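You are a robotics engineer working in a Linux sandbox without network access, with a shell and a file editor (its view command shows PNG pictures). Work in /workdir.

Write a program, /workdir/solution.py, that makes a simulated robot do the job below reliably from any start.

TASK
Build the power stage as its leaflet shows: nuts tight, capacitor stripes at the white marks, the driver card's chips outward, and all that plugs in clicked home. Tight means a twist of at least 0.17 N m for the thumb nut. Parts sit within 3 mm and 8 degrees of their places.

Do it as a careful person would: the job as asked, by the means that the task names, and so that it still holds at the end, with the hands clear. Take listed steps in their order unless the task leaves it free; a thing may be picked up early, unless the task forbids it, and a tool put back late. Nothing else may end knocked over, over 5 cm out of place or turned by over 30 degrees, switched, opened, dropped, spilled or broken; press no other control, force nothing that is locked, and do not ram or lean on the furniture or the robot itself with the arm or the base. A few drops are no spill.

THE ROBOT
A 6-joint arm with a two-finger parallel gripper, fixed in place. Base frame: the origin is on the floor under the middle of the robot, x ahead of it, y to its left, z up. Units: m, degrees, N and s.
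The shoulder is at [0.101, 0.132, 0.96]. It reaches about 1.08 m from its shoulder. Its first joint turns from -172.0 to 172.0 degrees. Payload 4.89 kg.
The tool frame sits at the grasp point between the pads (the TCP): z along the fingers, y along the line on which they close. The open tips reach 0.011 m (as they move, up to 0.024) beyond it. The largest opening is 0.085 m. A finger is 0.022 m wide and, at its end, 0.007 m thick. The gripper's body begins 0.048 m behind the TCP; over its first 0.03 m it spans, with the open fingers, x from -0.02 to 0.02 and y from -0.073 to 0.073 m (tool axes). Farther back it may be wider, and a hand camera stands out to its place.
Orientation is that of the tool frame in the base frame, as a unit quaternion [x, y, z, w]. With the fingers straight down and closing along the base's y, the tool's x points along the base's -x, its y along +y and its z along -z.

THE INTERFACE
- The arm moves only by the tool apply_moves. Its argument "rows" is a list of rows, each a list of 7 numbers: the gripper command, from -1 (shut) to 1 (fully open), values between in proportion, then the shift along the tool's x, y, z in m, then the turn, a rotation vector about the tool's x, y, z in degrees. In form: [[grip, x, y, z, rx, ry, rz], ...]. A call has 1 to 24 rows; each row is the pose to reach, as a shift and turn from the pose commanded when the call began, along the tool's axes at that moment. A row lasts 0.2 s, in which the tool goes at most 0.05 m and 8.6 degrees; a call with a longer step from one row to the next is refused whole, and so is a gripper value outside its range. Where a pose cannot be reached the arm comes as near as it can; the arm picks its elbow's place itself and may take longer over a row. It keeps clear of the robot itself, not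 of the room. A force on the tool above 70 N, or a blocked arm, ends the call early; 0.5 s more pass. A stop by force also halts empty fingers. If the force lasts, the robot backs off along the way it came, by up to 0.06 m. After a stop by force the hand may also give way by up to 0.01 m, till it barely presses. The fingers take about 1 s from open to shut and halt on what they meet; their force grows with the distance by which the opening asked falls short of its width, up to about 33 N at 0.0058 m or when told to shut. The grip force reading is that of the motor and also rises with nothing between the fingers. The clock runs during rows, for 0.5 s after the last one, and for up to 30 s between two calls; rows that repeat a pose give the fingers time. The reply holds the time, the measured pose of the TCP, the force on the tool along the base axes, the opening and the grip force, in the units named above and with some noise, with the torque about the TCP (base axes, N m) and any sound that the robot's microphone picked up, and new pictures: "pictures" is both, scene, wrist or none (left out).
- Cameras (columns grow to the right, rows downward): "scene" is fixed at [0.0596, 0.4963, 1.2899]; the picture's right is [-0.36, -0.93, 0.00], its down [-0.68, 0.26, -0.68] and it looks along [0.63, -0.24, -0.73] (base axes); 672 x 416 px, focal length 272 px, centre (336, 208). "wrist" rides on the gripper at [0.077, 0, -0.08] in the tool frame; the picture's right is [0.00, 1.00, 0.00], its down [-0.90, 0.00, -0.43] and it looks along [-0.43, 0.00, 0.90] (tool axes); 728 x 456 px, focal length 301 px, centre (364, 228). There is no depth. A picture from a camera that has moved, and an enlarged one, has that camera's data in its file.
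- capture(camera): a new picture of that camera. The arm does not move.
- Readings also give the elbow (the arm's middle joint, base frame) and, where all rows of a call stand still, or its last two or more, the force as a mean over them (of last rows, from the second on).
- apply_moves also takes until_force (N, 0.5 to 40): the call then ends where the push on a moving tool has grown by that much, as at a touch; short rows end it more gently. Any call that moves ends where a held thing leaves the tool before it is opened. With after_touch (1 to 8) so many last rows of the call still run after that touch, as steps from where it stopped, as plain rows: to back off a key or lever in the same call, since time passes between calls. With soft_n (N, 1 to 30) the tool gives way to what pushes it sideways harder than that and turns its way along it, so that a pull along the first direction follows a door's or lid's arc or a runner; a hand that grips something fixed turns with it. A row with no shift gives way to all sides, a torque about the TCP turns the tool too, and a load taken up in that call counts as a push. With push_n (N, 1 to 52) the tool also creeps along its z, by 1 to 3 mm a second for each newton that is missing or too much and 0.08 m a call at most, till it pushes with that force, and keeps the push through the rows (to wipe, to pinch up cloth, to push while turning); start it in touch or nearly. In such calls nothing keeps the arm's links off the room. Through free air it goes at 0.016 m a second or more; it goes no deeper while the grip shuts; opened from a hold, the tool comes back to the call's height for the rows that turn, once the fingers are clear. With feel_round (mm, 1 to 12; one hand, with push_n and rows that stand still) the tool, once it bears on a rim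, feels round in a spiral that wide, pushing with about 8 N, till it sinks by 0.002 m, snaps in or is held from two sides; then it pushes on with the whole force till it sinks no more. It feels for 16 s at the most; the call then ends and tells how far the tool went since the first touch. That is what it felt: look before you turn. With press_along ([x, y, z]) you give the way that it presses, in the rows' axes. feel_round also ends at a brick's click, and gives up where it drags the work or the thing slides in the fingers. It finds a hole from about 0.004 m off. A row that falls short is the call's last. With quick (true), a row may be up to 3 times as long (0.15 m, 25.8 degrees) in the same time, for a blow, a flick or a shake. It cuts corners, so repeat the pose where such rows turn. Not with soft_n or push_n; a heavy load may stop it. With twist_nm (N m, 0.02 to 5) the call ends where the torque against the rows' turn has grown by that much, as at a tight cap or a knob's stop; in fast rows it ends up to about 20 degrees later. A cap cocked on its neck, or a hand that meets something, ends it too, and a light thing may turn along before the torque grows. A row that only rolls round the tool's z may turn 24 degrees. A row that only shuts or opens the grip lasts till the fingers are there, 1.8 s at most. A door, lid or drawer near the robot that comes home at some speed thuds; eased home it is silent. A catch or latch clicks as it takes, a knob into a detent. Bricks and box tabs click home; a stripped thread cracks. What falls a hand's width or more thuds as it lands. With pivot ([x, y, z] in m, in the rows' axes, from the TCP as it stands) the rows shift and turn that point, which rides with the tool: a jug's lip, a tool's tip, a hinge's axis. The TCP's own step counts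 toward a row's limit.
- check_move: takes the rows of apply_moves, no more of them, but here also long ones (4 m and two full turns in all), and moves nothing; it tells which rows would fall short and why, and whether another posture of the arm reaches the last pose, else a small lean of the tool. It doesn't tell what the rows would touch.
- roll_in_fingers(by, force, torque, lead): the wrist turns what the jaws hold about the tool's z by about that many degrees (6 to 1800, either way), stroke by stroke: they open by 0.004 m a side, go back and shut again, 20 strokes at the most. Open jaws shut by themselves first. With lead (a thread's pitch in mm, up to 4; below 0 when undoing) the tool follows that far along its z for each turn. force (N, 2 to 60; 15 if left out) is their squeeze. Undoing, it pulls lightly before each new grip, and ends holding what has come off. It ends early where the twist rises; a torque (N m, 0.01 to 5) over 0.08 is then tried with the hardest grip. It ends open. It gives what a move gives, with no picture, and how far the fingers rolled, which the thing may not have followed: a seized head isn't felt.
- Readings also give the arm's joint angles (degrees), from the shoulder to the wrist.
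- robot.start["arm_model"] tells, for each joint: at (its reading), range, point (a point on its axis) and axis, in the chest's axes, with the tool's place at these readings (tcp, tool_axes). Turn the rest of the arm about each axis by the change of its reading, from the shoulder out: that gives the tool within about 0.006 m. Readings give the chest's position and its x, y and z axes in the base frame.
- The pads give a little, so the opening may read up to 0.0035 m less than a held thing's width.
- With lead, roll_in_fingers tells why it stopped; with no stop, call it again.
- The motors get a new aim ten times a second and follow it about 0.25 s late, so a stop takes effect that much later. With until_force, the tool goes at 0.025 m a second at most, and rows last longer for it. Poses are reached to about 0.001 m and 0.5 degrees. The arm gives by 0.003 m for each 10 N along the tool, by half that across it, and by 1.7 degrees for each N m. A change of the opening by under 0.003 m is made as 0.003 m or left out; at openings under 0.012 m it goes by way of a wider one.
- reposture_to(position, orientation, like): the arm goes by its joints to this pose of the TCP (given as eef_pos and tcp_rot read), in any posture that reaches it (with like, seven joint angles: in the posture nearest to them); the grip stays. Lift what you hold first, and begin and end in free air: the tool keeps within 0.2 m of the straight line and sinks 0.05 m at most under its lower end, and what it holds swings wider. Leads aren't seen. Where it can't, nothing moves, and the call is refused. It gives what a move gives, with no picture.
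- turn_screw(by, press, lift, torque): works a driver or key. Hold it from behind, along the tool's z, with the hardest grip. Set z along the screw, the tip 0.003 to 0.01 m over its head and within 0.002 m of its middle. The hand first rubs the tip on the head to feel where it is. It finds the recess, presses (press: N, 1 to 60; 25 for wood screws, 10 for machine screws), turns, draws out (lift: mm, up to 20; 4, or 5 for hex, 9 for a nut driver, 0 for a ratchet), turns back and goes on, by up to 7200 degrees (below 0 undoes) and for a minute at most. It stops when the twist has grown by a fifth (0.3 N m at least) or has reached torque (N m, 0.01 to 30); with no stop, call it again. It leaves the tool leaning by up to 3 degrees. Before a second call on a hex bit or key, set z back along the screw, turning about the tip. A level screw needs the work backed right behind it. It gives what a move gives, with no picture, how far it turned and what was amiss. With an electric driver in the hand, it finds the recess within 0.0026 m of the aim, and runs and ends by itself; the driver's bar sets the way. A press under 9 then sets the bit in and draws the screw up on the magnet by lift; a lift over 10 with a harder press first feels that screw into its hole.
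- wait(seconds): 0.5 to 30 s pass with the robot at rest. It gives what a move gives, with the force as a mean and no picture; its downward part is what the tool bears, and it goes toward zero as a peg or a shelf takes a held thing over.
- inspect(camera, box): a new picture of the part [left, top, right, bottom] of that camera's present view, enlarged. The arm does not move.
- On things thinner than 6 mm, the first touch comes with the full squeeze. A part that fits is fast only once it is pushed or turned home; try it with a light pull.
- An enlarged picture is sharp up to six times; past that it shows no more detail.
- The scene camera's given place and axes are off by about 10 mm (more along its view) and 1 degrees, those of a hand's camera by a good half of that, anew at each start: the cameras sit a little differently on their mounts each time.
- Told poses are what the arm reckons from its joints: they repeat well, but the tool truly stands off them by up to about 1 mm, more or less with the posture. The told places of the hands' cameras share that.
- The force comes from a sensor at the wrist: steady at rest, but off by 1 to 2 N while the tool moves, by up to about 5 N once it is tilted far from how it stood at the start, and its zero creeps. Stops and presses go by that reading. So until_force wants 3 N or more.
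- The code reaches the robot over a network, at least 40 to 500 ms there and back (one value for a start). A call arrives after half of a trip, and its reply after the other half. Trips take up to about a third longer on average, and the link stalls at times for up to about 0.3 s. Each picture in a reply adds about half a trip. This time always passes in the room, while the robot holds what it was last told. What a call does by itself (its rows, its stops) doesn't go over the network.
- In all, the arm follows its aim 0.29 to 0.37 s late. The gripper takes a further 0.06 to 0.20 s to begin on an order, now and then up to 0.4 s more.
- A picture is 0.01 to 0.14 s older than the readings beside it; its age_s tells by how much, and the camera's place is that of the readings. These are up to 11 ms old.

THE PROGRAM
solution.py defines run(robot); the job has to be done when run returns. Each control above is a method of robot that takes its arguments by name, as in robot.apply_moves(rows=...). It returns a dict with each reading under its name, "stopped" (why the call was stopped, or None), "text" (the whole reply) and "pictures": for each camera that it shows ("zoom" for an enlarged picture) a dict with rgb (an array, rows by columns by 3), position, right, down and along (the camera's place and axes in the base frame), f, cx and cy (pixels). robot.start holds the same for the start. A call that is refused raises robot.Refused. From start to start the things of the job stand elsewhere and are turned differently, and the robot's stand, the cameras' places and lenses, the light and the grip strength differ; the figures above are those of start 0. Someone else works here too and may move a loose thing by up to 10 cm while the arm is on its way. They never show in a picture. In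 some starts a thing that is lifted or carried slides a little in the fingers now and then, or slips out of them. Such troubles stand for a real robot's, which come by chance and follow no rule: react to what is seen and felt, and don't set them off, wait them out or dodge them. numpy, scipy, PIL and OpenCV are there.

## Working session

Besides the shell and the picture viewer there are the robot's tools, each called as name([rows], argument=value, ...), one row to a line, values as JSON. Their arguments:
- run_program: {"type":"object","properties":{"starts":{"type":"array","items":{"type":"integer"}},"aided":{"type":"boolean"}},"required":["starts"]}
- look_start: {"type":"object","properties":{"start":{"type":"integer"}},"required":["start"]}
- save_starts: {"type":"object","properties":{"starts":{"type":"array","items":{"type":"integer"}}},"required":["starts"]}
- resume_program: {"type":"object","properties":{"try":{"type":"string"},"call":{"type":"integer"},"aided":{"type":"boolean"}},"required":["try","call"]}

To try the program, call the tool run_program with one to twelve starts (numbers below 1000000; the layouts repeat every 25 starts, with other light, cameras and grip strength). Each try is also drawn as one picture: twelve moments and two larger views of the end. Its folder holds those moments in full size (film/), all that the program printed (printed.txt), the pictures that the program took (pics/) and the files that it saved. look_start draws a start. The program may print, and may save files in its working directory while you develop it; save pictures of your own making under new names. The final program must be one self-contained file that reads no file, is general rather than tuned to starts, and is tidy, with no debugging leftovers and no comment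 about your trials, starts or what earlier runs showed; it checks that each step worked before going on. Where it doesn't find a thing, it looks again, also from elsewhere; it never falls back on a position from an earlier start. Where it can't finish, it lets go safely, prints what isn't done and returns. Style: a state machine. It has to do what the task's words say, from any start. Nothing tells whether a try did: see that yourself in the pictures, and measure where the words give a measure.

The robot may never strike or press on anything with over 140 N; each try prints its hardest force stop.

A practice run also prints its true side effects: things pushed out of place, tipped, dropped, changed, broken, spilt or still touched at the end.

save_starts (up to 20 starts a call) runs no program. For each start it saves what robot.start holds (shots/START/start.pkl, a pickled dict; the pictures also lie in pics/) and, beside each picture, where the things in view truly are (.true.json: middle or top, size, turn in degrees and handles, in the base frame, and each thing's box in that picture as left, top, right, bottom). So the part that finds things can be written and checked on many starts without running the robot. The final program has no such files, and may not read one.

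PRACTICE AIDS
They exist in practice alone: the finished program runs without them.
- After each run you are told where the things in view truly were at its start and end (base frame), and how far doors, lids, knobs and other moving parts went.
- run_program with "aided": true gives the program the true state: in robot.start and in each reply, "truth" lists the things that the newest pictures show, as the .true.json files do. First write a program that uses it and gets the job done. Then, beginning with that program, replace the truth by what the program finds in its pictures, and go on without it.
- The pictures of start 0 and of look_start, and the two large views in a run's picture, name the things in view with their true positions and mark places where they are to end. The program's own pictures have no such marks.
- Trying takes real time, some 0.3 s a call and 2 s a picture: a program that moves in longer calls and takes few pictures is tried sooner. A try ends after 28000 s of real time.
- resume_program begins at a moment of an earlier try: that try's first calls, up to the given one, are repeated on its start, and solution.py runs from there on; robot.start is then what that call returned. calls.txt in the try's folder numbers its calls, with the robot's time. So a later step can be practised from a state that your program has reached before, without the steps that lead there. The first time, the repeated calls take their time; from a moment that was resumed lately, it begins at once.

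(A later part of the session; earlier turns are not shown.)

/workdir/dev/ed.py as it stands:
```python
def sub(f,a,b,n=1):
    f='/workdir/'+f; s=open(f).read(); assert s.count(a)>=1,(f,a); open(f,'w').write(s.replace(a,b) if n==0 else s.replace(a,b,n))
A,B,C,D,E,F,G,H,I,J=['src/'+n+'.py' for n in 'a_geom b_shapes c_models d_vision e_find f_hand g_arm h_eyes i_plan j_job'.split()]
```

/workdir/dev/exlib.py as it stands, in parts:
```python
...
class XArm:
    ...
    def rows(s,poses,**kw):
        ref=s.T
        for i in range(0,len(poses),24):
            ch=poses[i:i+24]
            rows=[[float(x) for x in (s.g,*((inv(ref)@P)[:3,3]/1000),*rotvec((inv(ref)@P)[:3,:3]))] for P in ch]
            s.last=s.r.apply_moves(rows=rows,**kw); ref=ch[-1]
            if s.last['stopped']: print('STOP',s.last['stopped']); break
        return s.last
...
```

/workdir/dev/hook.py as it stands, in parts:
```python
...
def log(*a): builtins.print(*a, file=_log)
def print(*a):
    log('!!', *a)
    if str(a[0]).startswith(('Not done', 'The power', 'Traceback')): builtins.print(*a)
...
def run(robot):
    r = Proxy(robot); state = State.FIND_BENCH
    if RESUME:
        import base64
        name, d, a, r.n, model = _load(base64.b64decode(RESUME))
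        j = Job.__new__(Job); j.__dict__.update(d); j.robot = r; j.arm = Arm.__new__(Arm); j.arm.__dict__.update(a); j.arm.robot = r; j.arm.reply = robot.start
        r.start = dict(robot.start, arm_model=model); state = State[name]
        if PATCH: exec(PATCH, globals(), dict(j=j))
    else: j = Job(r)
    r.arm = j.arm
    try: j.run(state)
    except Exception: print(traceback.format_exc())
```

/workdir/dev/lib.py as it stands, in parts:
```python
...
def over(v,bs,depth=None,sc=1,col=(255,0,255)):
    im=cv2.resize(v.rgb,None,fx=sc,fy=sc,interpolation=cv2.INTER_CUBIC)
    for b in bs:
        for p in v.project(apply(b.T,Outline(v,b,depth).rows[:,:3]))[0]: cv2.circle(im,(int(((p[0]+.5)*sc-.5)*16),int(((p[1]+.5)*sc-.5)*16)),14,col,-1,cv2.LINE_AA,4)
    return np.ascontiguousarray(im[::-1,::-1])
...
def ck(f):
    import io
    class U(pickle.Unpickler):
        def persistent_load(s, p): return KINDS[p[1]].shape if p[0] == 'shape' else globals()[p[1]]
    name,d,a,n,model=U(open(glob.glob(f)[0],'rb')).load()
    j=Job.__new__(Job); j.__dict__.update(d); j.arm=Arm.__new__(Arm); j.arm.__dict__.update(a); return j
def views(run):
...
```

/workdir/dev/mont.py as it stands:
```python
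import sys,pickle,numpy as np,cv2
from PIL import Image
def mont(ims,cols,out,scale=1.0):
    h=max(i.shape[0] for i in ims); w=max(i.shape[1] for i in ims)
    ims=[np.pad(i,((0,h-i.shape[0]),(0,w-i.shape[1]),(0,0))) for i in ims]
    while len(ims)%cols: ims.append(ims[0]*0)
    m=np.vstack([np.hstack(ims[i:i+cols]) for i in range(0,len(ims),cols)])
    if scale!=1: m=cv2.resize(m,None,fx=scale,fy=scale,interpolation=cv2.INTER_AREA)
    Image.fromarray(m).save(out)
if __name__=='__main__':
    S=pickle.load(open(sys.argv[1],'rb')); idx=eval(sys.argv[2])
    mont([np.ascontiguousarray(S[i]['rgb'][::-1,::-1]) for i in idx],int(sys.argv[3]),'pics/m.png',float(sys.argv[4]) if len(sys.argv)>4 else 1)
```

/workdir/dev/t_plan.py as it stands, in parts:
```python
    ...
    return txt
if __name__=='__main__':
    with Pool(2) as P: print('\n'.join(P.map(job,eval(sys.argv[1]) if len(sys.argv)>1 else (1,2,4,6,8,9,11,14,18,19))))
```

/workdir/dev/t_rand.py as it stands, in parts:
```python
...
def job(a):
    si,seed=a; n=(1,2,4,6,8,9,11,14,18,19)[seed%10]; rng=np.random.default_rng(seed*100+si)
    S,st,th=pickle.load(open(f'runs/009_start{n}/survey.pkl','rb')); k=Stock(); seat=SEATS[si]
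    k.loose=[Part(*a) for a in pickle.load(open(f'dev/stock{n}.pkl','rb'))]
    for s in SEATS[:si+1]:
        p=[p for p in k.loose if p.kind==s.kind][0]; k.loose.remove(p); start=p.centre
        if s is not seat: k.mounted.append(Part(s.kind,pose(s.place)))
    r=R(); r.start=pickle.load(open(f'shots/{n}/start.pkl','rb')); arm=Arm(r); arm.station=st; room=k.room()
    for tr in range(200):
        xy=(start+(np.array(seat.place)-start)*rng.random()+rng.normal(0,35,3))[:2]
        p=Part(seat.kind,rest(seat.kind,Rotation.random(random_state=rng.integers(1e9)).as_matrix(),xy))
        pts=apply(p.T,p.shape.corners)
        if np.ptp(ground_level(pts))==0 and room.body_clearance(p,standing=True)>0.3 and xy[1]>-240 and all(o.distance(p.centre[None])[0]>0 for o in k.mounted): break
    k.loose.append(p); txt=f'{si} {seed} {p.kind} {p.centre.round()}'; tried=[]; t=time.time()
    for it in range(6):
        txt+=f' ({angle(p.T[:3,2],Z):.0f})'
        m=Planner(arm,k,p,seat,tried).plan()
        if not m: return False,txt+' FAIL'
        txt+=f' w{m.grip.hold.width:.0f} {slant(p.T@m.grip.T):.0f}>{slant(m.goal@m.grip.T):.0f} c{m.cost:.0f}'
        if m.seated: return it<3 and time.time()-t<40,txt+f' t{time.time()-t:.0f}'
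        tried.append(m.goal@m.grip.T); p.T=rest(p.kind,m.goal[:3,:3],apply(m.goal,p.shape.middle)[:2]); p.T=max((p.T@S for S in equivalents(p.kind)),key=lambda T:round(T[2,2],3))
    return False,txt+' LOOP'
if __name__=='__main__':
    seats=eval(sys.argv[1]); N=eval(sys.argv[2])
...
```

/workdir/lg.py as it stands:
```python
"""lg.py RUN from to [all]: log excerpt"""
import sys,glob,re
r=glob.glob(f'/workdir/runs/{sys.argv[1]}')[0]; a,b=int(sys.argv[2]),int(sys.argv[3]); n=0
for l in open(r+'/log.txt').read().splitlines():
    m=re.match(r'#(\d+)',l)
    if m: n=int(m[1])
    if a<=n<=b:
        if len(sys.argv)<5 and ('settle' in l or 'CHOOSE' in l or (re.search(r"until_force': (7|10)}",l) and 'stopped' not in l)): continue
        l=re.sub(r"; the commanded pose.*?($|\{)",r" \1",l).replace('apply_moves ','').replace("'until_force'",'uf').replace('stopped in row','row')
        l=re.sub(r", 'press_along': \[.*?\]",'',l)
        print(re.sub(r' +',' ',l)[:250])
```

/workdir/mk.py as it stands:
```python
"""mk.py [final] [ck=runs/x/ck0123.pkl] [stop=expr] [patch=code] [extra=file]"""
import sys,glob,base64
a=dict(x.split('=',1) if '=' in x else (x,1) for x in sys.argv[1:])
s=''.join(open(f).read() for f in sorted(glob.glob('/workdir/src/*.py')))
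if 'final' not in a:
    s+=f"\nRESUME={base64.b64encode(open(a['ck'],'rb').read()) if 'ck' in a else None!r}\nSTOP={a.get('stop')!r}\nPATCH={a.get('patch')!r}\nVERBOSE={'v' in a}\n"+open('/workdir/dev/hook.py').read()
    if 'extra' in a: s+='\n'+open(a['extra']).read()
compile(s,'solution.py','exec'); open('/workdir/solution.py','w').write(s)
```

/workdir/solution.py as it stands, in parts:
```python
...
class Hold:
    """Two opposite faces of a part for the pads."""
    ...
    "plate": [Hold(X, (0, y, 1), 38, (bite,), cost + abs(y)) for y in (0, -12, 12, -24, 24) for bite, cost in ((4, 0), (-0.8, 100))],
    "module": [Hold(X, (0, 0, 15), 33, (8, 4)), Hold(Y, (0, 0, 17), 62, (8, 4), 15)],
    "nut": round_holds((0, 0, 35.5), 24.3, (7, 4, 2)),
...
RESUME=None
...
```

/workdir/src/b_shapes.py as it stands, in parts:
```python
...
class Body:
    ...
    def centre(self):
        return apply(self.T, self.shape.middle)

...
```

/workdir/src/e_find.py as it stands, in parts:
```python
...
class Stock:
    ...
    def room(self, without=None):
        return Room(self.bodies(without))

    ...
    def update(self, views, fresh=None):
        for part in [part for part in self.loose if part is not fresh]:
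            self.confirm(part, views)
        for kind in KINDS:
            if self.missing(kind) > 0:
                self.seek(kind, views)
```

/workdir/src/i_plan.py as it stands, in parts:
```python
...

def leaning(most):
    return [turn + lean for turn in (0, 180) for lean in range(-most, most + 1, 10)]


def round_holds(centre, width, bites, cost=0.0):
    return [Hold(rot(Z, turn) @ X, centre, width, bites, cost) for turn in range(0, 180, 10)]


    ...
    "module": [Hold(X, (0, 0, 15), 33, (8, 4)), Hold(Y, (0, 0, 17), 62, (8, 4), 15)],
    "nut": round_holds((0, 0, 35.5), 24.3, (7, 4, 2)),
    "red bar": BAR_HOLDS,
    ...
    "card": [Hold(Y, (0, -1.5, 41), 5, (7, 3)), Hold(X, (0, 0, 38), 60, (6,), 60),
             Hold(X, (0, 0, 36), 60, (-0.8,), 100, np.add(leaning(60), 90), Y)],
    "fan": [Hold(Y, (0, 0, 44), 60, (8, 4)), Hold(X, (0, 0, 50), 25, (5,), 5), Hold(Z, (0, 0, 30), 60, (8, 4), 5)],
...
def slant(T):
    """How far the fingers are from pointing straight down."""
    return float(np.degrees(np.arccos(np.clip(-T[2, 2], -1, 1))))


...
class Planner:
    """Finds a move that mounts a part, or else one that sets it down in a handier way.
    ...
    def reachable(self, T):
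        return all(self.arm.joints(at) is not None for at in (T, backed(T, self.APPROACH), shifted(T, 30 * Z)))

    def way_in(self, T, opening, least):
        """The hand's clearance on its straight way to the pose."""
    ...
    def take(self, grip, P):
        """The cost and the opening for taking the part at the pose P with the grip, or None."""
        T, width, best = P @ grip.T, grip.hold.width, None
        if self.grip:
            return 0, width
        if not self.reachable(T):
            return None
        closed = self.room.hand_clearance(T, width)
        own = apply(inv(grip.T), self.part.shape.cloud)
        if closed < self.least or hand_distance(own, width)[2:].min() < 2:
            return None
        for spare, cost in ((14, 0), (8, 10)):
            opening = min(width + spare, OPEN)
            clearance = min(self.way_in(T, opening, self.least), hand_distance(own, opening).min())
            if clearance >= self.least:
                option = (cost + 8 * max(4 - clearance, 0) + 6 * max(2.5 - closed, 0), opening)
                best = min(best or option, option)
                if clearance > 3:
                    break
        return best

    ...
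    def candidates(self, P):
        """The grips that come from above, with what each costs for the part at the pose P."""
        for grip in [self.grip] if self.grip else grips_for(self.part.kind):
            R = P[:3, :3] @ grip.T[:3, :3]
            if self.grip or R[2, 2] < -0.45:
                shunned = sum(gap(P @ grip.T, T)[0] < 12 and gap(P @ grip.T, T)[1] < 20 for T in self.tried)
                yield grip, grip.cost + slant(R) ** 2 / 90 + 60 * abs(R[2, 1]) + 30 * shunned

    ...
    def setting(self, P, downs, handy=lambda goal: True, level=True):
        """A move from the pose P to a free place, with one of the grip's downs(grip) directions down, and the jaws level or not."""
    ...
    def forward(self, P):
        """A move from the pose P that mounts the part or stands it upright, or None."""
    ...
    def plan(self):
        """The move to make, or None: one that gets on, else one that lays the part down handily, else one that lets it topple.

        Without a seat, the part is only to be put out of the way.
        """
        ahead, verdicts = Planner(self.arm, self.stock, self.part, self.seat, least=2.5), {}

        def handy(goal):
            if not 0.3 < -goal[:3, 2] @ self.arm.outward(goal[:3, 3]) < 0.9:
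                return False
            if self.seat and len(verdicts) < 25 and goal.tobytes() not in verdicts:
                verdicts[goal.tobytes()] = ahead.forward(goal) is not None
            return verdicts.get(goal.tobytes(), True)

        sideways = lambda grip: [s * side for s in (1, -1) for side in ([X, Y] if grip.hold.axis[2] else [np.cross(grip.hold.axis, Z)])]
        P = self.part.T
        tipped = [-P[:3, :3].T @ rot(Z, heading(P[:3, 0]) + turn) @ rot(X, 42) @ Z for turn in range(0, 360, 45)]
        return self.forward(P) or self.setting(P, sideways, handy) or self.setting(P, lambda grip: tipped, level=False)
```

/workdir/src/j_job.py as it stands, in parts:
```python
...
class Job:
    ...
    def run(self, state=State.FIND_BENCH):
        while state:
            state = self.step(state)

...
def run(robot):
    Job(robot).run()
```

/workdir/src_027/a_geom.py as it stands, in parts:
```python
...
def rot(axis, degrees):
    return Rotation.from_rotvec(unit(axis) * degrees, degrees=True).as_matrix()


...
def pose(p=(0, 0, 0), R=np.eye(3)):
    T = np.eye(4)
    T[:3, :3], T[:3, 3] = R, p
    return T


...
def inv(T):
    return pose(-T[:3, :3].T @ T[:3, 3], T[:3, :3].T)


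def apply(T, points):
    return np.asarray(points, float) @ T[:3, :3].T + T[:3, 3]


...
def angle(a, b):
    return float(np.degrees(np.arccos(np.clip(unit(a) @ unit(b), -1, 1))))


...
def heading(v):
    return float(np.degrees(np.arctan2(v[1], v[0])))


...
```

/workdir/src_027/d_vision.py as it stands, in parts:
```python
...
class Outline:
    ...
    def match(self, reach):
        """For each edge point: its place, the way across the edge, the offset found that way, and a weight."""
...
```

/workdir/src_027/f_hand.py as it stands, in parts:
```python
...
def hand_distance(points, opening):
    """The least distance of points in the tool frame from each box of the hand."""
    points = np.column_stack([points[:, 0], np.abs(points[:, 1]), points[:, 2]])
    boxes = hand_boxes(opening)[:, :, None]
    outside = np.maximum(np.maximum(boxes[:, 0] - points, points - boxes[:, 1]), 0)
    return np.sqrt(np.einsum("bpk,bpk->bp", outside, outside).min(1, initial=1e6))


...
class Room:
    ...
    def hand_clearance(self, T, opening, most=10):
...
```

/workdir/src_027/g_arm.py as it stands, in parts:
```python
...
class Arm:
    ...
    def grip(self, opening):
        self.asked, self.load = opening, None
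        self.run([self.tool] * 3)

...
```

```bash
cd /workdir && python3 dev/t_rand.py "(15,)" "range(12)" all; python3 - <<'E'
import sys; sys.argv=['x']
src=open('/workdir/dev/t_rand.py').read().split("if __name__")[0].replace("        if not m: return False","        globals().update(PL=Planner(arm,k,p,seat,tried),p=p)\n        if not m: return False")
exec(src)
for a in ((15,6),(3,3)):
    print(job(a)); print(p.T.round(2))
    for g,c in PL.candidates(p.T):
        T=p.T@g.T
        if a[0]==15 and not (g.hold.flat is not None and slant(g.T)<=61): continue
        tk=PL.take(g,p.T)
        if a[0]==15: print(round(slant(T)),T[2,0].round(2),PL.reachable(T),round(PL.room.hand_clearance(T,60),1),tk,round(slant(g.T)),g.T[2,0].round(2),PL.reachable(pose(PL.seat.place)@g.T),PL.way_in(pose(PL.seat.place)@g.T,66,0.4))
        elif PL.reachable(T) and abs(T[2,1])<.3 and slant(T)<25: print(g.hold.width,round(slant(T)),round(PL.room.hand_clearance(T,g.hold.width),1),hand_distance(apply(inv(g.T),p.shape.cloud),g.hold.width).round(1),tk)
E
```

```text
15 0 card [279.  20.   3.] (90) w60 10>10 c116 (90) w60 30>60 c166 t3
15 1 card [249.  -6.   3.] (90) w60 0>0 c113 (90) w60 30>60 c166 t4
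15 2 card [246.  33.   3.] (90) w60 0>0 c102 (90) w60 60>30 c169 t1
15 3 card [248.  10.   3.] (90) w60 60>30 c169 t0
15 4 card [231. -72.   3.] (90) w60 30>60 c180 t0
15 5 card [234. -54.   3.] (90) w60 40>50 c167 t0
15 6 card [270.  28.   3.] (90) w60 0>0 c108 (90) w60 0>0 c110 (90) w60 0>0 c109 (90) w60 0>0 c114 (90) w60 0>0 c115 (90) w60 0>0 c120 LOOP
15 7 card [ 120. -123.    3.] (90) w60 50>40 c177 t0
15 8 card [270. -19.   3.] (90) w60 0>0 c101 (90) w60 60>30 c169 t1
15 9 card [271.  44.   3.] (90) w60 30>60 c166 t0
15 10 card [306. -31.   3.] (90) w60 30>60 c180 t0
15 11 card [268. -19.   3.] (90) w60 0>0 c109 (90) w60 30>60 c166 t3
11 12
(False, '15 6 card [270.  28.   3.] (90) w60 0>0 c108 (90) w60 0>0 c110 (90) w60 0>0 c109 (90) w60 0>0 c114 (90) w60 0>0 c115 (90) w60 0>0 c120 LOOP')
[[   0.      0.     -1.    296.  ]
 [  -1.      0.      0.   -165.  ]
 [   0.      1.      0.      3.98]
 [   0.      0.      0.      1.  ]]
30 0.5 True 4.8 (0, 74) 60 -0.87 False -42.75718436025949
30 -0.5 True 4.8 (0, 74) 60 0.87 False -42.75718436025949
40 0.64 True 4.8 (0, 74) 50 -0.77 False 0.0
40 -0.64 True 4.8 (0, 74) 50 0.77 False 0.0
50 0.77 True 4.8 (0, 74) 40 -0.64 False 2.402744488066078
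50 -0.77 True -3.7 None 40 0.64 False 2.402744488066078
60 0.87 True 4.8 (0, 74) 30 -0.5 False 7.299999237060547
60 -0.87 True -26.4 None 30 0.5 False 7.299999237060547
(False, '3 3 module [-246. -118.   14.] (135) FAIL')
[[  -0.36    0.86    0.36 -252.62]
 [   0.6     0.51   -0.61 -106.43]
 [  -0.71    0.     -0.7    27.76]
 [   0.      0.      0.      1.  ]]
62 15 0.0 [  0.    0.    6.8  12.8  31.5  43.3   8.8  35.2  65.2  68.5  75.1 137.2] None
62 15 0.0 [  0.    0.    6.8  12.8  31.5  43.3   8.8  35.2  65.2  64.7  79.9 137.2] None
62 15 0.0 [  0.    0.   10.8  16.8  35.5  47.3  12.8  39.2  69.2  72.2  78.9 141.2] None
62 15 0.0 [  0.    0.   10.8  16.8  35.5  47.3  12.8  39.2  69.2  68.6  83.5 141.2] None
62 5 0.0 [  0.    0.    6.   12.   30.8  42.6   8.   34.5  64.5  66.3  75.8 136.5] None
62 5 0.0 [  0.    0.    6.   12.   30.8  42.6   8.   34.5  64.5  65.   77.5 136.5] None
62 5 0.0 [  0.    0.   10.   16.   34.8  46.6  12.   38.5  68.5  70.1  79.6 140.5] None
62 5 0.0 [  0.    0.   10.   16.   34.8  46.6  12.   38.5  68.5  68.9  81.1 140.5] None
62 5 0.0 [  0.    0.    6.   12.   30.8  42.6   8.   34.5  64.5  65.   77.5 136.5] None
62 5 0.0 [  0.    0.    6.   12.   30.8  42.6   8.   34.5  64.5  66.3  75.8 136.5] None
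62 5 0.0 [  0.    0.   10.   16.   34.8  46.6  12.   38.5  68.5  68.9  81.1 140.5] None
62 5 0.0 [  0.    0.   10.   16.   34.8  46.6  12.   38.5  68.5  70.1  79.6 140.5] None
62 15 0.0 [  0.    0.    6.8  12.8  31.5  43.3   8.8  35.2  65.2  64.7  79.9 137.2] None
62 15 0.0 [  0.    0.    6.8  12.8  31.5  43.3   8.8  35.2  65.2  68.5  75.1 137.2] None
62 15 0.0 [  0.    0.   10.8  16.8  35.5  47.3  12.8  39.2  69.2  68.6  83.5 141.2] None
62 15 0.0 [  0.    0.   10.8  16.8  35.5  47.3  12.8  39.2  69.2  72.2  78.9 141.2] None
62 25 0.0 [  0.    0.    8.2  14.2  33.   44.8  10.2  36.7  66.7  65.4  82.4 138.7] None
62 25 0.0 [  0.    0.    8.2  14.2  33.   44.8  10.2  36.7  66.7  71.1  75.3 138.7] None
62 25 0.0 [  0.    0.   12.2  18.2  37.   48.8  14.2  40.7  70.7  69.4  86.  142.7] None
62 25 0.0 [  0.    0.   12.2  18.2  37.   48.8  14.2  40.7  70.7  74.9  79.2 142.7] None
```

```bash
cd /workdir && python3 - <<'E'
exec(open('/workdir/dev/ed.py').read())
sub(I,'Hold(Y, (0, 0, 17), 62, (8, 4), 15)],','Hold(Y, (0, 0, 17), 62, (8, 4), 15), Hold(X, (0, 0, 2.5), 34, (6, 3), 40)],')
open('/workdir/mk.py','w').write('''"""mk.py [final] [ck=027_start44:759,...] [stop=expr|kind] [patch=code] [extra=file]"""
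import sys,glob,base64,re
a=dict(x.split('=',1) if '=' in x else (x,1) for x in sys.argv[1:])
s=''.join(open(f).read() for f in sorted(glob.glob('/workdir/src/*.py')))
if 'final' not in a:
    R={}
    for c in a['ck'].split(',') if 'ck' in a else ():
        r,n=c.split(':'); t=re.findall(rf'^#{n} t(\\d+) ',open(f'/workdir/runs/{r}/log.txt').read(),re.M)[-1]
        R[int(t)]=base64.b64encode(open(f'/workdir/runs/{r}/ck{int(n):04d}.pkl','rb').read())
    if a.get('stop')=='kind': a['stop']='s.seat.kind != s.first'; a['patch']='j.first=j.seat.kind;'+a.get('patch','')
    s+=f"\\nRESUME={R!r}\\nSTOP={a.get('stop')!r}\\nPATCH={a.get('patch')!r}\\nVERBOSE={'v' in a}\\n"+open('/workdir/dev/hook.py').read()
    if 'extra' in a: s+='\\n'+open(a['extra']).read()
compile(s,'solution.py','exec'); open('/workdir/solution.py','w').write(s)
''')
sub('dev/hook.py',"base64.b64decode(RESUME))","base64.b64decode(RESUME[min(RESUME, key=lambda t: abs(t - robot.start['t']))]))")
E
python3 lg.py 027_start32 128 145 | cut -c1-150; python3 mk.py ck=027_start44:759,027_start37:60,027_start43:285,027_start42:430,027_start42:38 stop=kind
```

```text
#128 t265 ALIGN module
!! DROP module ('travel', 0.7016289839596634) [-137. -29. 119.]
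!! ALIGN: dropped on purpose
#133 t274 RECOVER module
 #135 {uf: 15} p[-137.25 -28.62 190.16] F[-0.07 -0.5 0.1 ] w0.0 
#135 t278 SEARCH module
 transformer [ 282. -221. 19.] 99; card [310. 61. 26.] 2; capacitor [ 292. -114. 14.] 90; capacitor [ 233. -123. 16.] 88; module [-406. -161. 19.] 1; 
#139 t284 LOCATE module
 module [-406.18 -161.05 18.98] tilt 0.3 e0.87 c1.31 -> w33 o47 0>0 cost 0 goal [-105. 0. 48.]
#143 t293 GRASP module
 seen module #145 ok d[0.2 0.29 0.1 ] r0.0 e0.85 c1.28 a1.44
 w33.0 held [ 0.17 -0.1 -0.13] r[-0.18 -0.2 -0.06] at [-405.97 -160.77 19.08]
```

resume_program(try="027_start37", call=60)

```text
start 37: the program ran to its end; ended at 212 s after 28 calls; force stops 0; side effects: none; picture: runs/028_start37/film.png
truly, at the start (base frame, m): pink insulator plate middle [0.401, 0.726, 0.759], turned -45.0 degrees; white switching module middle [0.273, 0.612, 0.769], turned -46.0 degrees; pink insulator plate middle [0.348, 0.779, 0.759], turned -45.0 degrees; white switching module middle [0.192, 0.704, 0.769], turned 35.0 degrees; small square fan middle [0.261, 0.868, 0.752], turned -112.0 degrees; thumb nut middle [0.284, 0.528, 0.76], turned 134.0 degrees; thumb nut middle [0.421, 0.485, 0.76], turned -106.0 degrees; thumb nut middle [0.452, 0.429, 0.76], turned 107.0 degrees; thumb nut middle [0.432, 0.388, 0.76], turned 115.0 degrees; red bus bar middle [0.556, 0.337, 0.766], turned -45.0 degrees; blue bus bar middle [0.525, 0.305, 0.766], turned -45.0 degrees; striped capacitor middle [0.621, 0.241, 0.768], turned -112.0 degrees; striped capacitor middle [0.664, 0.164, 0.768], turned 131.0 degrees; striped capacitor middle [0.807, 0.109, 0.762], turned 174.0 degrees; main transformer middle [0.73, 0.337, 0.772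], turned -149.0 degrees; orange start relay middle [0.597, 0.154, 0.754], turned -126.0 degrees
truly, at the end (base frame, m): pink insulator plate middle [0.532, 0.538, 0.797], turned -45.0 degrees; white switching module middle [0.273, 0.612, 0.769], turned -46.0 degrees; pink insulator plate middle [0.49, 0.58, 0.797], turned -45.0 degrees; white switching module middle [0.192, 0.704, 0.769], turned 35.0 degrees; small square fan middle [0.261, 0.868, 0.752], turned -112.0 degrees; thumb nut middle [0.284, 0.527, 0.76], turned 134.0 degrees; thumb nut middle [0.421, 0.485, 0.76], turned -106.0 degrees; thumb nut middle [0.452, 0.429, 0.76], turned 107.0 degrees; thumb nut middle [0.432, 0.388, 0.76], turned 115.0 degrees; red bus bar middle [0.557, 0.337, 0.766], turned -45.0 degrees; blue bus bar middle [0.525, 0.305, 0.766], turned -45.0 degrees; striped capacitor middle [0.621, 0.241, 0.768], turned -112.0 degrees; striped capacitor middle [0.664, 0.164, 0.768], turned 131.0 degrees; striped capacitor middle [0.807, 0.108, 0.762], turned 174.0 degrees; orange start relay middle [0.597, 0.154, 0.754], turned -126.0 degrees; power chassis middle [0.564, 0.507, 0.793], turned -45.0 degrees
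```

resume_program(try="027_start42", call=38)

```text
start 42: the program ran to its end; ended at 190 s after 48 calls; force stops 0; side effects: none; picture: runs/029_start42/film.png
truly, at the start (base frame, m): pink insulator plate middle [0.578, 0.691, 0.759], turned -45.0 degrees; white switching module middle [0.491, 0.56, 0.769], turned -49.0 degrees; pink insulator plate middle [0.525, 0.744, 0.759], turned -45.0 degrees; white switching module middle [0.426, 0.631, 0.769], turned -51.0 degrees; small square fan middle [0.419, 0.716, 0.78], turned -37.0 degrees; thumb nut middle [0.438, 0.504, 0.76], turned -87.0 degrees; thumb nut middle [0.496, 0.431, 0.756], turned -158.0 degrees; thumb nut middle [0.56, 0.416, 0.76], turned 98.0 degrees; thumb nut middle [0.653, 0.373, 0.76], turned -31.0 degrees; red bus bar middle [0.733, 0.302, 0.766], turned -45.0 degrees; blue bus bar middle [0.677, 0.269, 0.757], turned -21.0 degrees; striped capacitor middle [0.783, 0.18, 0.768], turned 119.0 degrees; striped capacitor middle [0.889, 0.141, 0.768], turned -77.0 degrees; striped capacitor middle [1.085, 0.058, 0.758], turned -1.0 degrees; main transformer middle [0.898, 0.27, 0.772], turned -60.0 degrees; orange start relay middle [1.064, 0.162, 0.756], turned 58.0 degrees
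truly, at the end (base frame, m): pink insulator plate middle [0.667, 0.546, 0.797], turned -45.0 degrees; white switching module middle [0.491, 0.56, 0.769], turned -49.0 degrees; pink insulator plate middle [0.709, 0.503, 0.797], turned -45.0 degrees; white switching module middle [0.426, 0.631, 0.769], turned -51.0 degrees; small square fan middle [0.419, 0.716, 0.78], turned -37.0 degrees; thumb nut middle [0.438, 0.504, 0.76], turned -87.0 degrees; thumb nut middle [0.495, 0.432, 0.756], turned -170.0 degrees; thumb nut middle [0.56, 0.416, 0.76], turned 98.0 degrees; thumb nut middle [0.653, 0.373, 0.76], turned -31.0 degrees; red bus bar middle [0.733, 0.302, 0.766], turned -45.0 degrees; blue bus bar middle [0.677, 0.269, 0.757], turned -21.0 degrees; striped capacitor middle [0.783, 0.18, 0.768], turned 119.0 degrees; striped capacitor middle [0.889, 0.141, 0.768], turned -77.0 degrees; striped capacitor middle [1.085, 0.058, 0.758], turned -1.0 degrees; main transformer middle [0.898, 0.27, 0.772], turned -60.0 degrees; orange start relay middle [1.064, 0.162, 0.756], turned 58.0 degrees
```

resume_program(try="027_start44", call=759)

```text
start 44: the program ran to its end; ended at 2308 s after 59 calls; force stops 0; side effects: none; picture: runs/030_start44/film.png
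truly, at the start (base frame, m): pink insulator plate middle [0.542, 0.655, 0.759], turned -45.0 degrees; white switching module middle [0.46, 0.556, 0.769], turned -70.0 degrees; pink insulator plate middle [0.489, 0.709, 0.759], turned -45.0 degrees; white switching module middle [0.351, 0.667, 0.769], turned 84.0 degrees; small square fan middle [0.455, 0.783, 0.78], turned -134.0 degrees; thumb nut middle [0.443, 0.452, 0.76], turned -61.0 degrees; thumb nut middle [0.537, 0.442, 0.76], turned 140.0 degrees; thumb nut middle [0.519, 0.347, 0.758], turned -158.0 degrees; thumb nut middle [0.585, 0.344, 0.77], turned -45.0 degrees; red bus bar middle [0.698, 0.267, 0.766], turned -45.0 degrees; blue bus bar middle [0.666, 0.235, 0.766], turned -45.0 degrees; striped capacitor middle [0.738, 0.155, 0.768], turned 52.0 degrees; striped capacitor middle [0.729, 0.1, 0.763], turned -5.0 degrees; striped capacitor middle [0.92, 0.157, 0.768], turned 133.0 degrees; main transformer middle [0.845, 0.214, 0.772], turned 76.0 degrees; orange start relay middle [0.944, 0.095, 0.761], turned -177.0 degrees
truly, at the end (base frame, m): white switching module middle [0.674, 0.468, 0.817], turned 135.0 degrees; white switching module middle [0.632, 0.511, 0.817], turned -45.0 degrees; small square fan middle [0.455, 0.784, 0.78], turned -135.0 degrees; thumb nut middle [0.645, 0.44, 0.823], turned -122.0 degrees; thumb nut middle [0.603, 0.482, 0.823], turned 174.0 degrees; red bus bar middle [0.682, 0.477, 0.835], turned 135.0 degrees; blue bus bar middle [0.665, 0.46, 0.835], turned 135.0 degrees; striped capacitor middle [0.722, 0.351, 0.793], turned -46.0 degrees; striped capacitor middle [0.756, 0.385, 0.793], turned -46.0 degrees; striped capacitor middle [0.79, 0.419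, 0.793], turned -45.0 degrees; main transformer middle [0.839, 0.368, 0.796], turned -45.0 degrees; orange start relay middle [0.799, 0.328, 0.783], turned 135.0 degrees; green driver card middle [0.841, 0.251, 0.754], turned -75.0 degrees; long kitting board middle [0.68, 0.412, 0.751], turned -45.0 degrees; power chassis middle [0.705, 0.436, 0.793], turned -45.0 degrees; power stage leaflet middle [0.948, 0.564, 0.873], turned -45.0 degrees
Not done: card, fan.
```

resume_program(try="027_start43", call=285)

```text
start 43: the program ran to its end; ended at 2389 s after 399 calls; force stops 0; side effects: none; picture: runs/031_start43/film.png
truly, at the start (base frame, m): pink insulator plate middle [0.436, 0.62, 0.759], turned -45.0 degrees; white switching module middle [0.334, 0.511, 0.769], turned -41.0 degrees; pink insulator plate middle [0.383, 0.673, 0.759], turned -45.0 degrees; white switching module middle [0.284, 0.56, 0.769], turned -51.0 degrees; small square fan middle [0.264, 0.666, 0.78], turned -112.0 degrees; thumb nut middle [0.327, 0.41, 0.76], turned 166.0 degrees; thumb nut middle [0.376, 0.333, 0.754], turned 177.0 degrees; thumb nut middle [0.474, 0.325, 0.76], turned -169.0 degrees; thumb nut middle [0.52, 0.3, 0.76], turned 77.0 degrees; red bus bar middle [0.58, 0.22, 0.761], turned -45.0 degrees; blue bus bar middle [0.56, 0.2, 0.766], turned -45.0 degrees; striped capacitor middle [0.663, 0.117, 0.768], turned -53.0 degrees; striped capacitor middle [0.721, 0.051, 0.768], turned 174.0 degrees; striped capacitor middle [0.811, 0.106, 0.768], turned -3.0 degrees; main transformer middle [0.726, 0.174, 0.772], turned -75.0 degrees; orange start relay middle [0.873, 0.258, 0.761], turned -133.0 degrees
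truly, at the end (base frame, m): white switching module middle [0.525, 0.475, 0.817], turned -45.0 degrees; pink insulator plate middle [0.567, 0.432, 0.797], turned -45.0 degrees; white switching module middle [0.567, 0.432, 0.817], turned 135.0 degrees; small square fan middle [0.264, 0.666, 0.78], turned -112.0 degrees; thumb nut middle [0.553, 0.503, 0.823], turned 76.0 degrees; thumb nut middle [0.617, 0.224, 0.774], turned -32.0 degrees; thumb nut middle [0.496, 0.447, 0.823], turned 32.0 degrees; thumb nut middle [0.539, 0.404, 0.823], turned 42.0 degrees; red bus bar middle [0.579, 0.219, 0.76], turned -45.0 degrees; blue bus bar middle [0.56, 0.2, 0.766], turned -45.0 degrees; striped capacitor middle [0.663, 0.118, 0.768], turned -53.0 degrees; striped capacitor middle [0.721, 0.051, 0.768], turned 174.0 degrees; striped capacitor middle [0.811, 0.106, 0.768], turned -3.0 degrees; main transformer middle [0.725, 0.174, 0.772], turned -75.0 degrees; orange start relay middle [0.873, 0.258, 0.761], turned -133.0 degrees; green driver card middle [0.861, 0.225, 0.776], turned -45.0 degrees
Not done: nut, red bar, blue bar, capacitor, capacitor, capacitor, relay, transformer, card, fan.
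```

resume_program(try="027_start42", call=430)

```text
start 42: the program ran to its end; ended at 1129 s after 77 calls; force stops 0; side effects: none; picture: runs/032_start42/film.png
truly, at the start (base frame, m): pink insulator plate middle [0.578, 0.691, 0.759], turned -45.0 degrees; white switching module middle [0.491, 0.56, 0.769], turned -49.0 degrees; pink insulator plate middle [0.525, 0.744, 0.759], turned -45.0 degrees; white switching module middle [0.426, 0.631, 0.769], turned -51.0 degrees; small square fan middle [0.419, 0.716, 0.78], turned -37.0 degrees; thumb nut middle [0.438, 0.504, 0.76], turned -87.0 degrees; thumb nut middle [0.496, 0.431, 0.756], turned -158.0 degrees; thumb nut middle [0.56, 0.416, 0.76], turned 98.0 degrees; thumb nut middle [0.653, 0.373, 0.76], turned -31.0 degrees; red bus bar middle [0.733, 0.302, 0.766], turned -45.0 degrees; blue bus bar middle [0.677, 0.269, 0.757], turned -21.0 degrees; striped capacitor middle [0.783, 0.18, 0.768], turned 119.0 degrees; striped capacitor middle [0.889, 0.141, 0.768], turned -77.0 degrees; striped capacitor middle [1.085, 0.058, 0.758], turned -1.0 degrees; main transformer middle [0.898, 0.27, 0.772], turned -60.0 degrees; orange start relay middle [1.064, 0.162, 0.756], turned 58.0 degrees
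truly, at the end (base frame, m): white switching module middle [0.491, 0.56, 0.769], turned -49.0 degrees; pink insulator plate middle [0.666, 0.546, 0.799], turned -45.0 degrees; white switching module middle [0.426, 0.631, 0.769], turned -51.0 degrees; small square fan middle [0.419, 0.716, 0.78], turned -37.0 degrees; thumb nut middle [0.438, 0.504, 0.76], turned -87.0 degrees; thumb nut middle [0.495, 0.432, 0.755], turned -175.0 degrees; thumb nut middle [0.56, 0.416, 0.76], turned 98.0 degrees; thumb nut middle [0.653, 0.373, 0.76], turned -31.0 degrees; red bus bar middle [0.733, 0.302, 0.766], turned -45.0 degrees; blue bus bar middle [0.677, 0.269, 0.757], turned -21.0 degrees; striped capacitor middle [0.791, 0.421, 0.793], turned -44.0 degrees; striped capacitor middle [0.825, 0.455, 0.793], turned -46.0 degrees; striped capacitor middle [0.757, 0.387, 0.793], turned -46.0 degrees; main transformer middle [0.898, 0.27, 0.772], turned -60.0 degrees; orange start relay middle [0.834, 0.364, 0.783], turned 136.0 degrees; green driver card middle [1.002, 0.295, 0.776], turned -45.0 degrees
```

```bash
cd /workdir && python3 lg.py 030_start44 759 790 | cut -c1-180; python3 lg.py 031_start43 285 400 | cut -c1-180 | grep -v "^ #" | head -70
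```

```text
#759 t2193 LOCATE card
!! LOCATE: no way to take the card
#763 t2199 RECOVER card
 #765 {uf: 15} p[191.15 -67.98 186.12] F[ 0.14 -0.85 -0.2 ] w85.1 
#765 t2205 LOCATE card
!! LOCATE: no way to take the card
#769 t2211 RECOVER card
 #771 {uf: 15} p[178.06 -33.17 188.12] F[-0.14 -0.85 -0.6 ] w85.1 
#771 t2218 LOCATE card
!! LOCATE: no way to take the card
#775 t2223 RECOVER card
 #777 {uf: 15} p[259.59 -69.81 187.72] F[-0.99 -1.55 0. ] w85.1 
#777 t2229 LOCATE card
!! LOCATE: no way to take the card
#781 t2235 RECOVER card
 #783 {uf: 15} p[178.91 -32.89 187.22] F[-0.14 -1.27 0.3 ] w85.1 
#783 t2241 LOCATE card
!! LOCATE: no way to take the card
#787 t2248 RECOVER card
 #789 {uf: 15} p[273.49 -48.49 187.82] F[-0.57 -1.41 0.6 ] w85.1 
#789 t2253 LOCATE card
!! LOCATE: no way to take the card
#285 t1128 LOCATE nut
 cpu 24
 nut [-203.88 -181.61 20.74] tilt 179.5 e0.95 c2.71 -> w24.3 o38 1>42 cost 32 goal [-227.32 -106.53 37.98]
#289 t1136 GRASP nut
 seen nut #291 ok d[-0.21 0.11 -0. ] r0.0 e0.98 c2.82 a0.98
 w24.0 held [-0.19 0.1 0.21] r[-0.41 0.23 0.27] at [-204.1 -181.5 20.74]
#296 t1172 SET_DOWN nut
 sight #298 moved [-0.01 -0.14 0. ] r[ 0.15 -0.01 -0. ] e0.95
 let go at [-227.42 -106.65 38.65] r[137.82 11.78 4.4 ]
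#302 t1185 LOCATE nut
 nut [-221.74 -136.88 20.39] tilt 179.4 e0.92 c2.67 -> w24.3 o38 1>41 cost 31 goal [-272.39 -91.57 38.01]
#306 t1192 GRASP nut
 seen nut #308 ok d[-0.19 0.08 0.01] r0.0 e0.99 c2.76 a1.02
 w24.0 held [-0.25 -0. 0.65] r[ 0.01 -0.07 0.27] at [-221.93 -136.81 20.4 ]
#313 t1223 SET_DOWN nut
 sight #315 moved [-0.46 -0.1 -0.37] r[-0.19 0.25 0. ] e0.94
 let go at [-272.79 -91.12 38.58] r[-13.98 164.25 -62.16]
#319 t1235 LOCATE nut
 nut [-267.56 -121.29 20.43] tilt 179.5 e0.93 c2.73 -> w24.3 o38 1>42 cost 31 goal [-321.78 -108.13 37.97]
#323 t1243 GRASP nut
 seen nut #325 ok d[-0.17 0.07 0. ] r0.0 e0.92 c2.72 a0.98
 w25.0 held [-0.76 -0.1 -0.58] r[ 0.4 -0.01 0.28] at [-267.73 -121.23 20.43]
#330 t1273 SET_DOWN nut
 sight #332 moved [0.13 0.25 0.12] r[ 0.13 -0.04 -0.01] e0.93
 let go at [-321.44 -107.81 38.89] r[134.43 35.64 13.3 ]
#336 t1285 LOCATE nut
 nut [-306.02 -134.06 20.72] tilt 179.8 e0.95 c2.62 -> w24.3 o38 0>42 cost 31 goal [-302.39 -46.48 37.89]
#340 t1293 GRASP nut
 seen nut #342 ok d[0.04 0.43 0.01] r0.0 e0.92 c2.65 a1.01
 w25.0 held [-0.09 0.03 -0.19] r[-0.13 0.02 0.44] at [-305.98 -133.63 20.73]
#347 t1325 SET_DOWN nut
 sight #349 moved [-0.08 0.14 -0.08] r[ 0.08 -0.11 -0. ] e0.93
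 let go at [-303.2 -46.5 39.05] r[112.49 -95.31 43.12]
#353 t1336 LOCATE nut
 nut [-296.6 -76.62 20.75] tilt 179.8 e0.94 c2.66 -> w24.3 o38 0>42 cost 31 goal [-257.39 -31.49 37.91]
#357 t1344 GRASP nut
 seen nut #359 ok d[0.35 0.67 0. ] r0.0 e0.92 c2.67 a0.98
 w25.0 held [-0.3 -0.03 0.89] r[ 0.12 -0.28 -0.05] at [-296.25 -75.95 20.75]
#364 t1373 SET_DOWN nut
 sight #366 moved [-0.16 0.22 -0.13] r[-0.04 0.05 -0. ] e0.96
 let go at [-257.44 -31.38 39. ] r[138. 12.27 4.83]
#370 t1387 LOCATE nut
 nut [-252.04 -61.57 20.64] tilt 179.8 e0.93 c2.77 -> w24.3 o38 0>42 cost 34 goal [-338.15 -63.09 37.89]
#374 t1394 GRASP nut
 seen nut #376 ok d[0.17 0.23 0.01] r0.0 e0.97 c2.71 a0.98
 w24.0 held [ 0.44 -0.11 0.2 ] r[ 0.45 0.1 -0.06] at [-251.87 -61.33 20.64]
#381 t1424 SET_DOWN nut
 sight #383 moved [-0.35 0.53 -0.29] r[-0.01 0.11 -0. ] e0.92
 let go at [-338.4 -63.28 38.81] r[134.58 -36.1 -13.79]
#387 t1436 LOCATE nut
 nut [-353.65 -89.32 20.39] tilt 179.9 e0.94 c2.72 -> w24.3 o38 0>42 cost 32 goal [-362.06 -100.28 37.85]
#391 t1445 GRASP nut
 seen nut #393 ok d[-0.38 -0.42 -0. ] r0.0 e0.93 c2.73 a0.98
 w25.0 held [-0.18 -0.1 -0.24] r[ 0.43 0.21 -0.37] at [-354.04 -89.74 20.39]
#398 t1476 SET_DOWN nut
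 sight #400 moved [-0.47 0.86 -0.38] r[-0.02 0.15 -0. ] e0.90
 let go at [-361.68 -99.79 38.6 ] r[117.23 -81.73 -31.52]
```

```bash
cd /workdir && python3 - <<'E'
exec(open('/workdir/dev/ed.py').read())
sub(I,'''def round_holds(centre, width, bites, cost=0.0):
    return [Hold(rot(Z, turn) @ X, centre, width, bites, cost) for turn in range(0, 180, 10)]''','''def round_holds(*measures):
    return [Hold(rot(Z, turn) @ X, *measures) for turn in range(0, 180, 10)]''')
sub(I,'''"nut": round_holds((0, 0, 35.5), 24.3, (7, 4, 2)),''','''"nut": round_holds((0, 0, 35.5), 24.3, (7, 4, 2)) + round_holds((0, 0, 14), 10.8, (5,), 20, range(130, 231, 10)),''')
sub(I,'''             Hold(X, (0, 0, 36), 60, (-0.8,), 100, np.add(leaning(60), 90), Y)],''','''             Hold(X, (0, 0, 36), 60, (-0.8,), 100, leaning(60, 90), Y), Hold(Z, (0, 0, 26), 52, (-0.8,), 110, leaning(30, 90), Y)],''')
sub(I,'''def leaning(most):
    return [turn + lean for turn in (0, 180) for lean in range(-most, most + 1, 10)]''','''def leaning(most, about=0):
    return [turn + lean for turn in (about, about + 180) for lean in range(-most, most + 1, 10)]''')
sub(I,'((14, 0), (8, 10)):','((14, 0), (8, 10), (5, 30)):')
sub(I,'''        tipped = [-P[:3, :3].T @ rot(Z, heading(P[:3, 0]) + turn) @ rot(X, 42) @ Z for turn in range(0, 360, 45)]
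        return self.forward(P) or self.setting(P, sideways, handy) or self.setting(P, lambda grip: tipped, level=False)''','''        move = self.forward(P) or self.setting(P, sideways, handy)
        for tip in (75, 42, 0):
            downs = [-P[:3, :3].T @ rot(Z, turn) @ rot(X, tip) @ Z for turn in range(0, 360 if tip else 1, 30)]
            move = move or self.setting(P, lambda grip: downs, level=False)
        return move''')
E
cat > dev/why.py <<'E'
"""why.py run call kind"""
exec(open('/workdir/dev/lib.py').read())
j=ck(f'runs/{sys.argv[1]}/ck{int(sys.argv[2]):04d}.pkl')
p=j.part if j.part in j.stock.loose else [p for p in j.stock.loose if p.kind==j.seat.kind][0]
print(p.kind,p.centre,p.T[:3,:3].round(2).tolist())
t=time.time(); m=j.plan(p); print(m and (m.grip.hold.width,m.opening,slant(p.T@m.grip.T),slant(m.goal@m.grip.T),m.seated,m.cost,angle(m.goal[:3,2],Z)),time.time()-t)
P=Planner(j.arm,j.stock,p,j.seat); rows=[]
for g,c in P.candidates(p.T):
    T=p.T@g.T
    if P.reachable(T): rows.append((round(min(P.room.hand_clearance(T,g.hold.width),P.way_in(T,g.hold.width+5,-5)),1),g.hold.width,round(slant(T)),round(c),round(hand_distance(apply(inv(g.T),p.shape.cloud),g.hold.width+5).min(),1),P.take(g,p.T)))
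for r in sorted([r for r in rows if r[4]>0.5],key=lambda r:-r[0])[:8]: print(r)
E
python3 dev/why.py 030_start44 763; python3 dev/why.py 031_start43 289
```

```text
card [226.868 -34.719   4.61 ] [[0.87, 0.04, -0.49], [-0.49, 0.06, -0.87], [-0.01, 1.0, 0.08]]
(52, 66, 4.395211200327323, 0.0, False, np.float64(117.44813878130928), 90.0) 4.802996635437012
(np.float64(4.3), 52, 31, 125, np.float64(2.6), (0, 66))
(np.float64(4.3), 52, 31, 125, np.float64(2.6), (0, 66))
(np.float64(4.3), 52, 21, 119, np.float64(2.7), (0, 66))
(np.float64(4.3), 52, 21, 119, np.float64(2.7), (0, 66))
(np.float64(4.3), 52, 11, 116, np.float64(2.7), (10, 60))
(np.float64(4.3), 52, 11, 116, np.float64(2.7), (10, 60))
(np.float64(4.3), 52, 4, 115, np.float64(2.6), (0, 66))
(np.float64(4.3), 52, 4, 115, np.float64(2.6), (0, 66))
nut [-203.884 -181.608   20.74 ] [[0.75, -0.66, 0.0], [-0.66, -0.75, 0.01], [-0.0, -0.01, -1.0]]
(10.8, 24.8, 49.58960226192577, 40.000000000000014, False, np.float64(74.00897557476159), 90.0) 25.502254962921143
(10, 10.8, 40, 38, np.float64(2.5), (0, 24.8))
(10, 10.8, 30, 30, np.float64(2.5), (0, 24.8))
(10, 10.8, 20, 25, np.float64(2.5), (0, 24.8))
(10, 10.8, 20, 25, np.float64(2.5), (0, 24.8))
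(10, 10.8, 10, 21, np.float64(2.5), (0, 24.8))
(10, 10.8, 10, 21, np.float64(2.5), (0, 24.8))
(10, 10.8, 1, 20, np.float64(2.5), (0, 24.8))
(10, 10.8, 1, 20, np.float64(2.5), (0, 24.8))
```

```bash
cd /workdir && python3 lg.py 027_start37 246 262 | cut -c1-100 | grep "^#"; cat > dev/t_drop.py <<'E'
"""t_drop.py run...: the search after each drop, offline"""
exec(open('/workdir/dev/lib.py').read())
import re
from multiprocessing import Pool
def job(a):
    r,n,kind,at=a; j=ck(f'runs/{r}/ck{n:04d}.pkl'); V=views(r); vs=[V[k] for k in sorted(V) if k>n][:2]
    before=list(j.stock.loose); t=time.time(); j.stock.update(vs); new=[p for p in j.stock.loose if p not in before]
    txt=f'{r} #{n} {kind} {at} -> '+'; '.join(f'{p.kind} {p.centre.round()} t{angle(p.T[:3,2],Z):.0f} e{p.edges:.2f} c{p.colour:.1f}' for p in new)+f' {time.time()-t:.0f}s'
    im=np.hstack([over(v,new) for v in vs]); cv2.putText(im,f'{r} {n}',(5,25),0,1,(255,255,0),2); Image.fromarray(im).save(f'pics/drop_{r}_{n}.jpg')
    ok=any(p.kind==kind for p in new)
    return ('   ' if ok else 'NO ')+txt
if __name__=='__main__':
    jobs=[]
    for r in sum((sorted(os.path.basename(d) for d in glob.glob(f'runs/{a}*')) for a in sys.argv[1:]),[]):
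        kind=None
        for l in open(f'runs/{r}/log.txt'):
            m=re.match(r"!! DROP ([a-z ]+) \(.*(\[.*\])",l)
            if m: kind,at=m.groups()
            m=re.match(r'#(\d+) t\d+ SEARCH',l)
            if m and kind: jobs.append((r,int(m.group(1)),kind,at)); kind=None
    with Pool(2) as P: print('\n'.join(P.map(job,jobs,1)))
E
timeout 560 python3 dev/t_drop.py 027_ > /tmp/drop.txt; sed 's/027_start//' /tmp/drop.txt | cut -c1-130
```

```text
#246 t562 ALIGN capacitor
#251 t573 RECOVER capacitor
#253 t577 SEARCH capacitor
#257 t584 SEARCH capacitor
#261 t598 LOCATE capacitor
   26 #38 plate [-106.   -1.  112.] -> plate [-105.    1.   48.] t0 e0.91 c2.8 4s
NO 26 #87 module [-104.   -2.  111.] ->  9s
   26 #179 module [-45.  -0.  93.] -> module [-45.  -0.  67.] t0 e0.68 c1.9 7s
   26 #252 nut [-144.   -5.  139.] -> nut [-140.   89.   13.] t65 e0.91 c2.5 4s
   26 #381 red bar [-45.  11. 123.] -> red bar [-50.  12.  96.] t2 e0.86 c2.6 3s
   26 #554 relay [ 376. -181.   53.] -> relay [497. 213.   8.] t118 e0.60 c1.6 3s
   26 #646 transformer [219. -10. 137.] -> transformer [224.  -7.  28.] t1 e0.79 c2.5 3s
   28 #63 plate [-45.   0.  85.] -> plate [-45.  -0.  47.] t1 e0.90 c2.8 3s
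   28 #90 module [-105.   -1.  119.] -> module [-105.    4.   76.] t10 e0.65 c2.1; nut [-118. -151.   18.] t0 e0.94 c2.3 5s
   28 #134 module [-45.   1. 111.] -> module [-45.  -1.  67.] t1 e0.54 c2.2; nut [  12. -179.    4.] t77 e0.93 c2.3 5s
   28 #196 nut [-104.   40.   91.] -> nut [-105.   39.  109.] t175 e0.54 c0.6 2s
   28 #335 red bar [ 114. -125.  138.] -> red bar [  93. -125.   16.] t2 e0.85 c2.8 2s
   28 #421 capacitor [ 390. -134.   86.] -> capacitor [ 394. -141.   17.] t89 e0.78 c2.5 5s
   28 #500 capacitor [ 71.  -1. 134.] -> capacitor [71.  0. 45.] t3 e0.75 c2.3 3s
NO 28 #702 card [143. -60. 127.] ->  1s
   32 #40 plate [-105.   -0.   84.] -> plate [-105.    0.   47.] t1 e0.87 c2.9 6s
   32 #79 plate [-345.   40.   82.] -> plate [-348.   38.    9.] t2 e0.92 c2.7 5s
   32 #135 module [-137.  -29.  119.] -> module [-160.  -28.   62.] t12 e0.83 c0.5 4s
   32 #560 transformer [ 284. -168.   80.] -> transformer [ 290. -113.   22.] t94 e0.88 c2.5 2s
   32 #664 fan [-166.    1.   88.] -> fan [-270.  -76.   30.] t1 e0.75 c2.1; nut [-117. -149.   18.] t1 e0.91 c2.2 3s
   34 #40 plate [-105.    0.   77.] -> module [-266. -110.   18.] t0 e0.78 c0.6; plate [-105.   -1.   47.] t1 e0.87 c2.8 12s
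   34 #96 module [-105.   -0.   90.] -> module [-105.   -0.   66.] t0 e0.72 c2.3 7s
   34 #129 module [-45.  -0.  96.] -> module [-45.   0.  67.] t0 e0.65 c2.0 4s
   34 #191 nut [-105.   39.   97.] -> nut [-104.   40.  109.] t177 e0.58 c0.6 2s
   34 #265 nut [-45.  41.  94.] -> nut [-42.  36. 107.] t160 e0.55 c0.8 2s
   34 #304 red bar [  60. -108.  137.] -> capacitor [ 281. -112.   16.] t89 e0.89 c2.6; red bar [ 107. -126.   10.] t94 e0.98 c2.8
   34 #428 capacitor [ 210. -150.   82.] -> capacitor [ 249. -164.   16.] t89 e0.75 c2.7 3s
   34 #492 capacitor [ 248. -165.   87.] -> capacitor [ 240. -184.   17.] t90 e0.89 c2.4 2s
   34 #697 card [143. -59.  80.] -> card [146. -62.  49.] t12 e0.81 c1.2 2s
   37 #172 capacitor [ 389. -105.   79.] -> capacitor [520. -76.   7.] t93 e0.87 c1.9 5s
   37 #253 capacitor [ 71.  -0. 133.] -> card [310.  60.  25.] t8 e0.60 c1.1; capacitor [ 79. -27.  43.] t88 e0.79 c2.4 10s
   37 #886 transformer [227.   5. 138.] -> transformer [227.   5.  29.] t1 e0.74 c2.3; nut [ -11. -177.    9.] t86 e0.62 c2.8 8s
   42 #38 plate [-104.    0.  110.] -> plate [-103.    0.   65.] t30 e0.84 c2.9 3s
   42 #553 card [143. -60.  63.] -> card [143. -60.  46.] t2 e0.71 c0.8 4s
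   43 #40 plate [-106.   -1.   84.] -> plate [-105.   -1.   48.] t1 e0.83 c2.9 4s
   43 #281 nut [-229. -165.  152.] -> nut [-204. -182.   21.] t179 e0.89 c2.6 1s
   43 #378 red bar [-325. -147.   93.] -> red bar [-285. -157.   10.] t2 e0.84 c2.7 2s
   43 #425 blue bar [  44. -130.  138.] -> blue bar [  56. -111.   26.] t14 e0.70 c2.5 2s
   43 #568 capacitor [ 72. -47.  76.] -> capacitor [ 72. -48.  46.] t0 e0.69 c2.5 2s
   43 #653 relay [143.  -9.  59.] -> relay [142. -11.  41.] t6 e0.75 c2.5 1s
   43 #766 fan [-164.    0.   93.] -> fan [-247.   44.   17.] t81 e0.72 c2.7 1s
   44 #38 plate [-104.    0.   95.] -> plate [-105.   -1.   47.] t0 e0.76 c2.8 4s
   44 #77 plate [-44.  -1.  95.] -> plate [-44.  -1.  48.] t1 e0.79 c2.8 5s
   44 #221 nut [-44. -41. 101.] -> nut [-45. -40.  79.] t0 e0.76 c2.3; nut [-123. -115.    9.] t77 e0.82 c2.5 2s
   44 #259 nut [-56.   2. 137.] -> nut [-78.  86.  14.] t64 e0.87 c2.4 2s
   44 #336 red bar [-45.  11. 123.] -> red bar [-50.  33.  79.] t99 e0.68 c2.6 2s
   44 #535 capacitor [158. -57. 134.] -> card [311.  61.  25.] t6 e0.75 c1.8; capacitor [158. -56.  53.] t0 e0.82 c2.1 4s
   44 #624 relay [411. -73. 112.] -> relay [412. -72.  11.] t91 e0.85 c2.8 3s
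   44 #707 transformer [143.  45.  62.] -> transformer [143.  46.  46.] t1 e0.63 c2.2 2s
   44 #755 card [244.  12. 129.] -> card [227. -35.   3.] t87 e0.90 c1.8 2s
   44 #835 fan [-272.   29.  105.] -> fan [-300.   60.   16.] t80 e0.81 c2.6 2s
```

```bash
cd /workdir && python3 - <<'E'
exec(open('/workdir/dev/lib.py').read())
ims=[cv2.resize(np.array(Image.open(f'pics/drop_027_start{a}.jpg')),(1456,456)) for a in ('26_87','28_196','34_265','26_554','32_135','28_702')]
mont(ims,2,'/workdir/pics/m.png',0.65)
E
```

```text
(no output)
```

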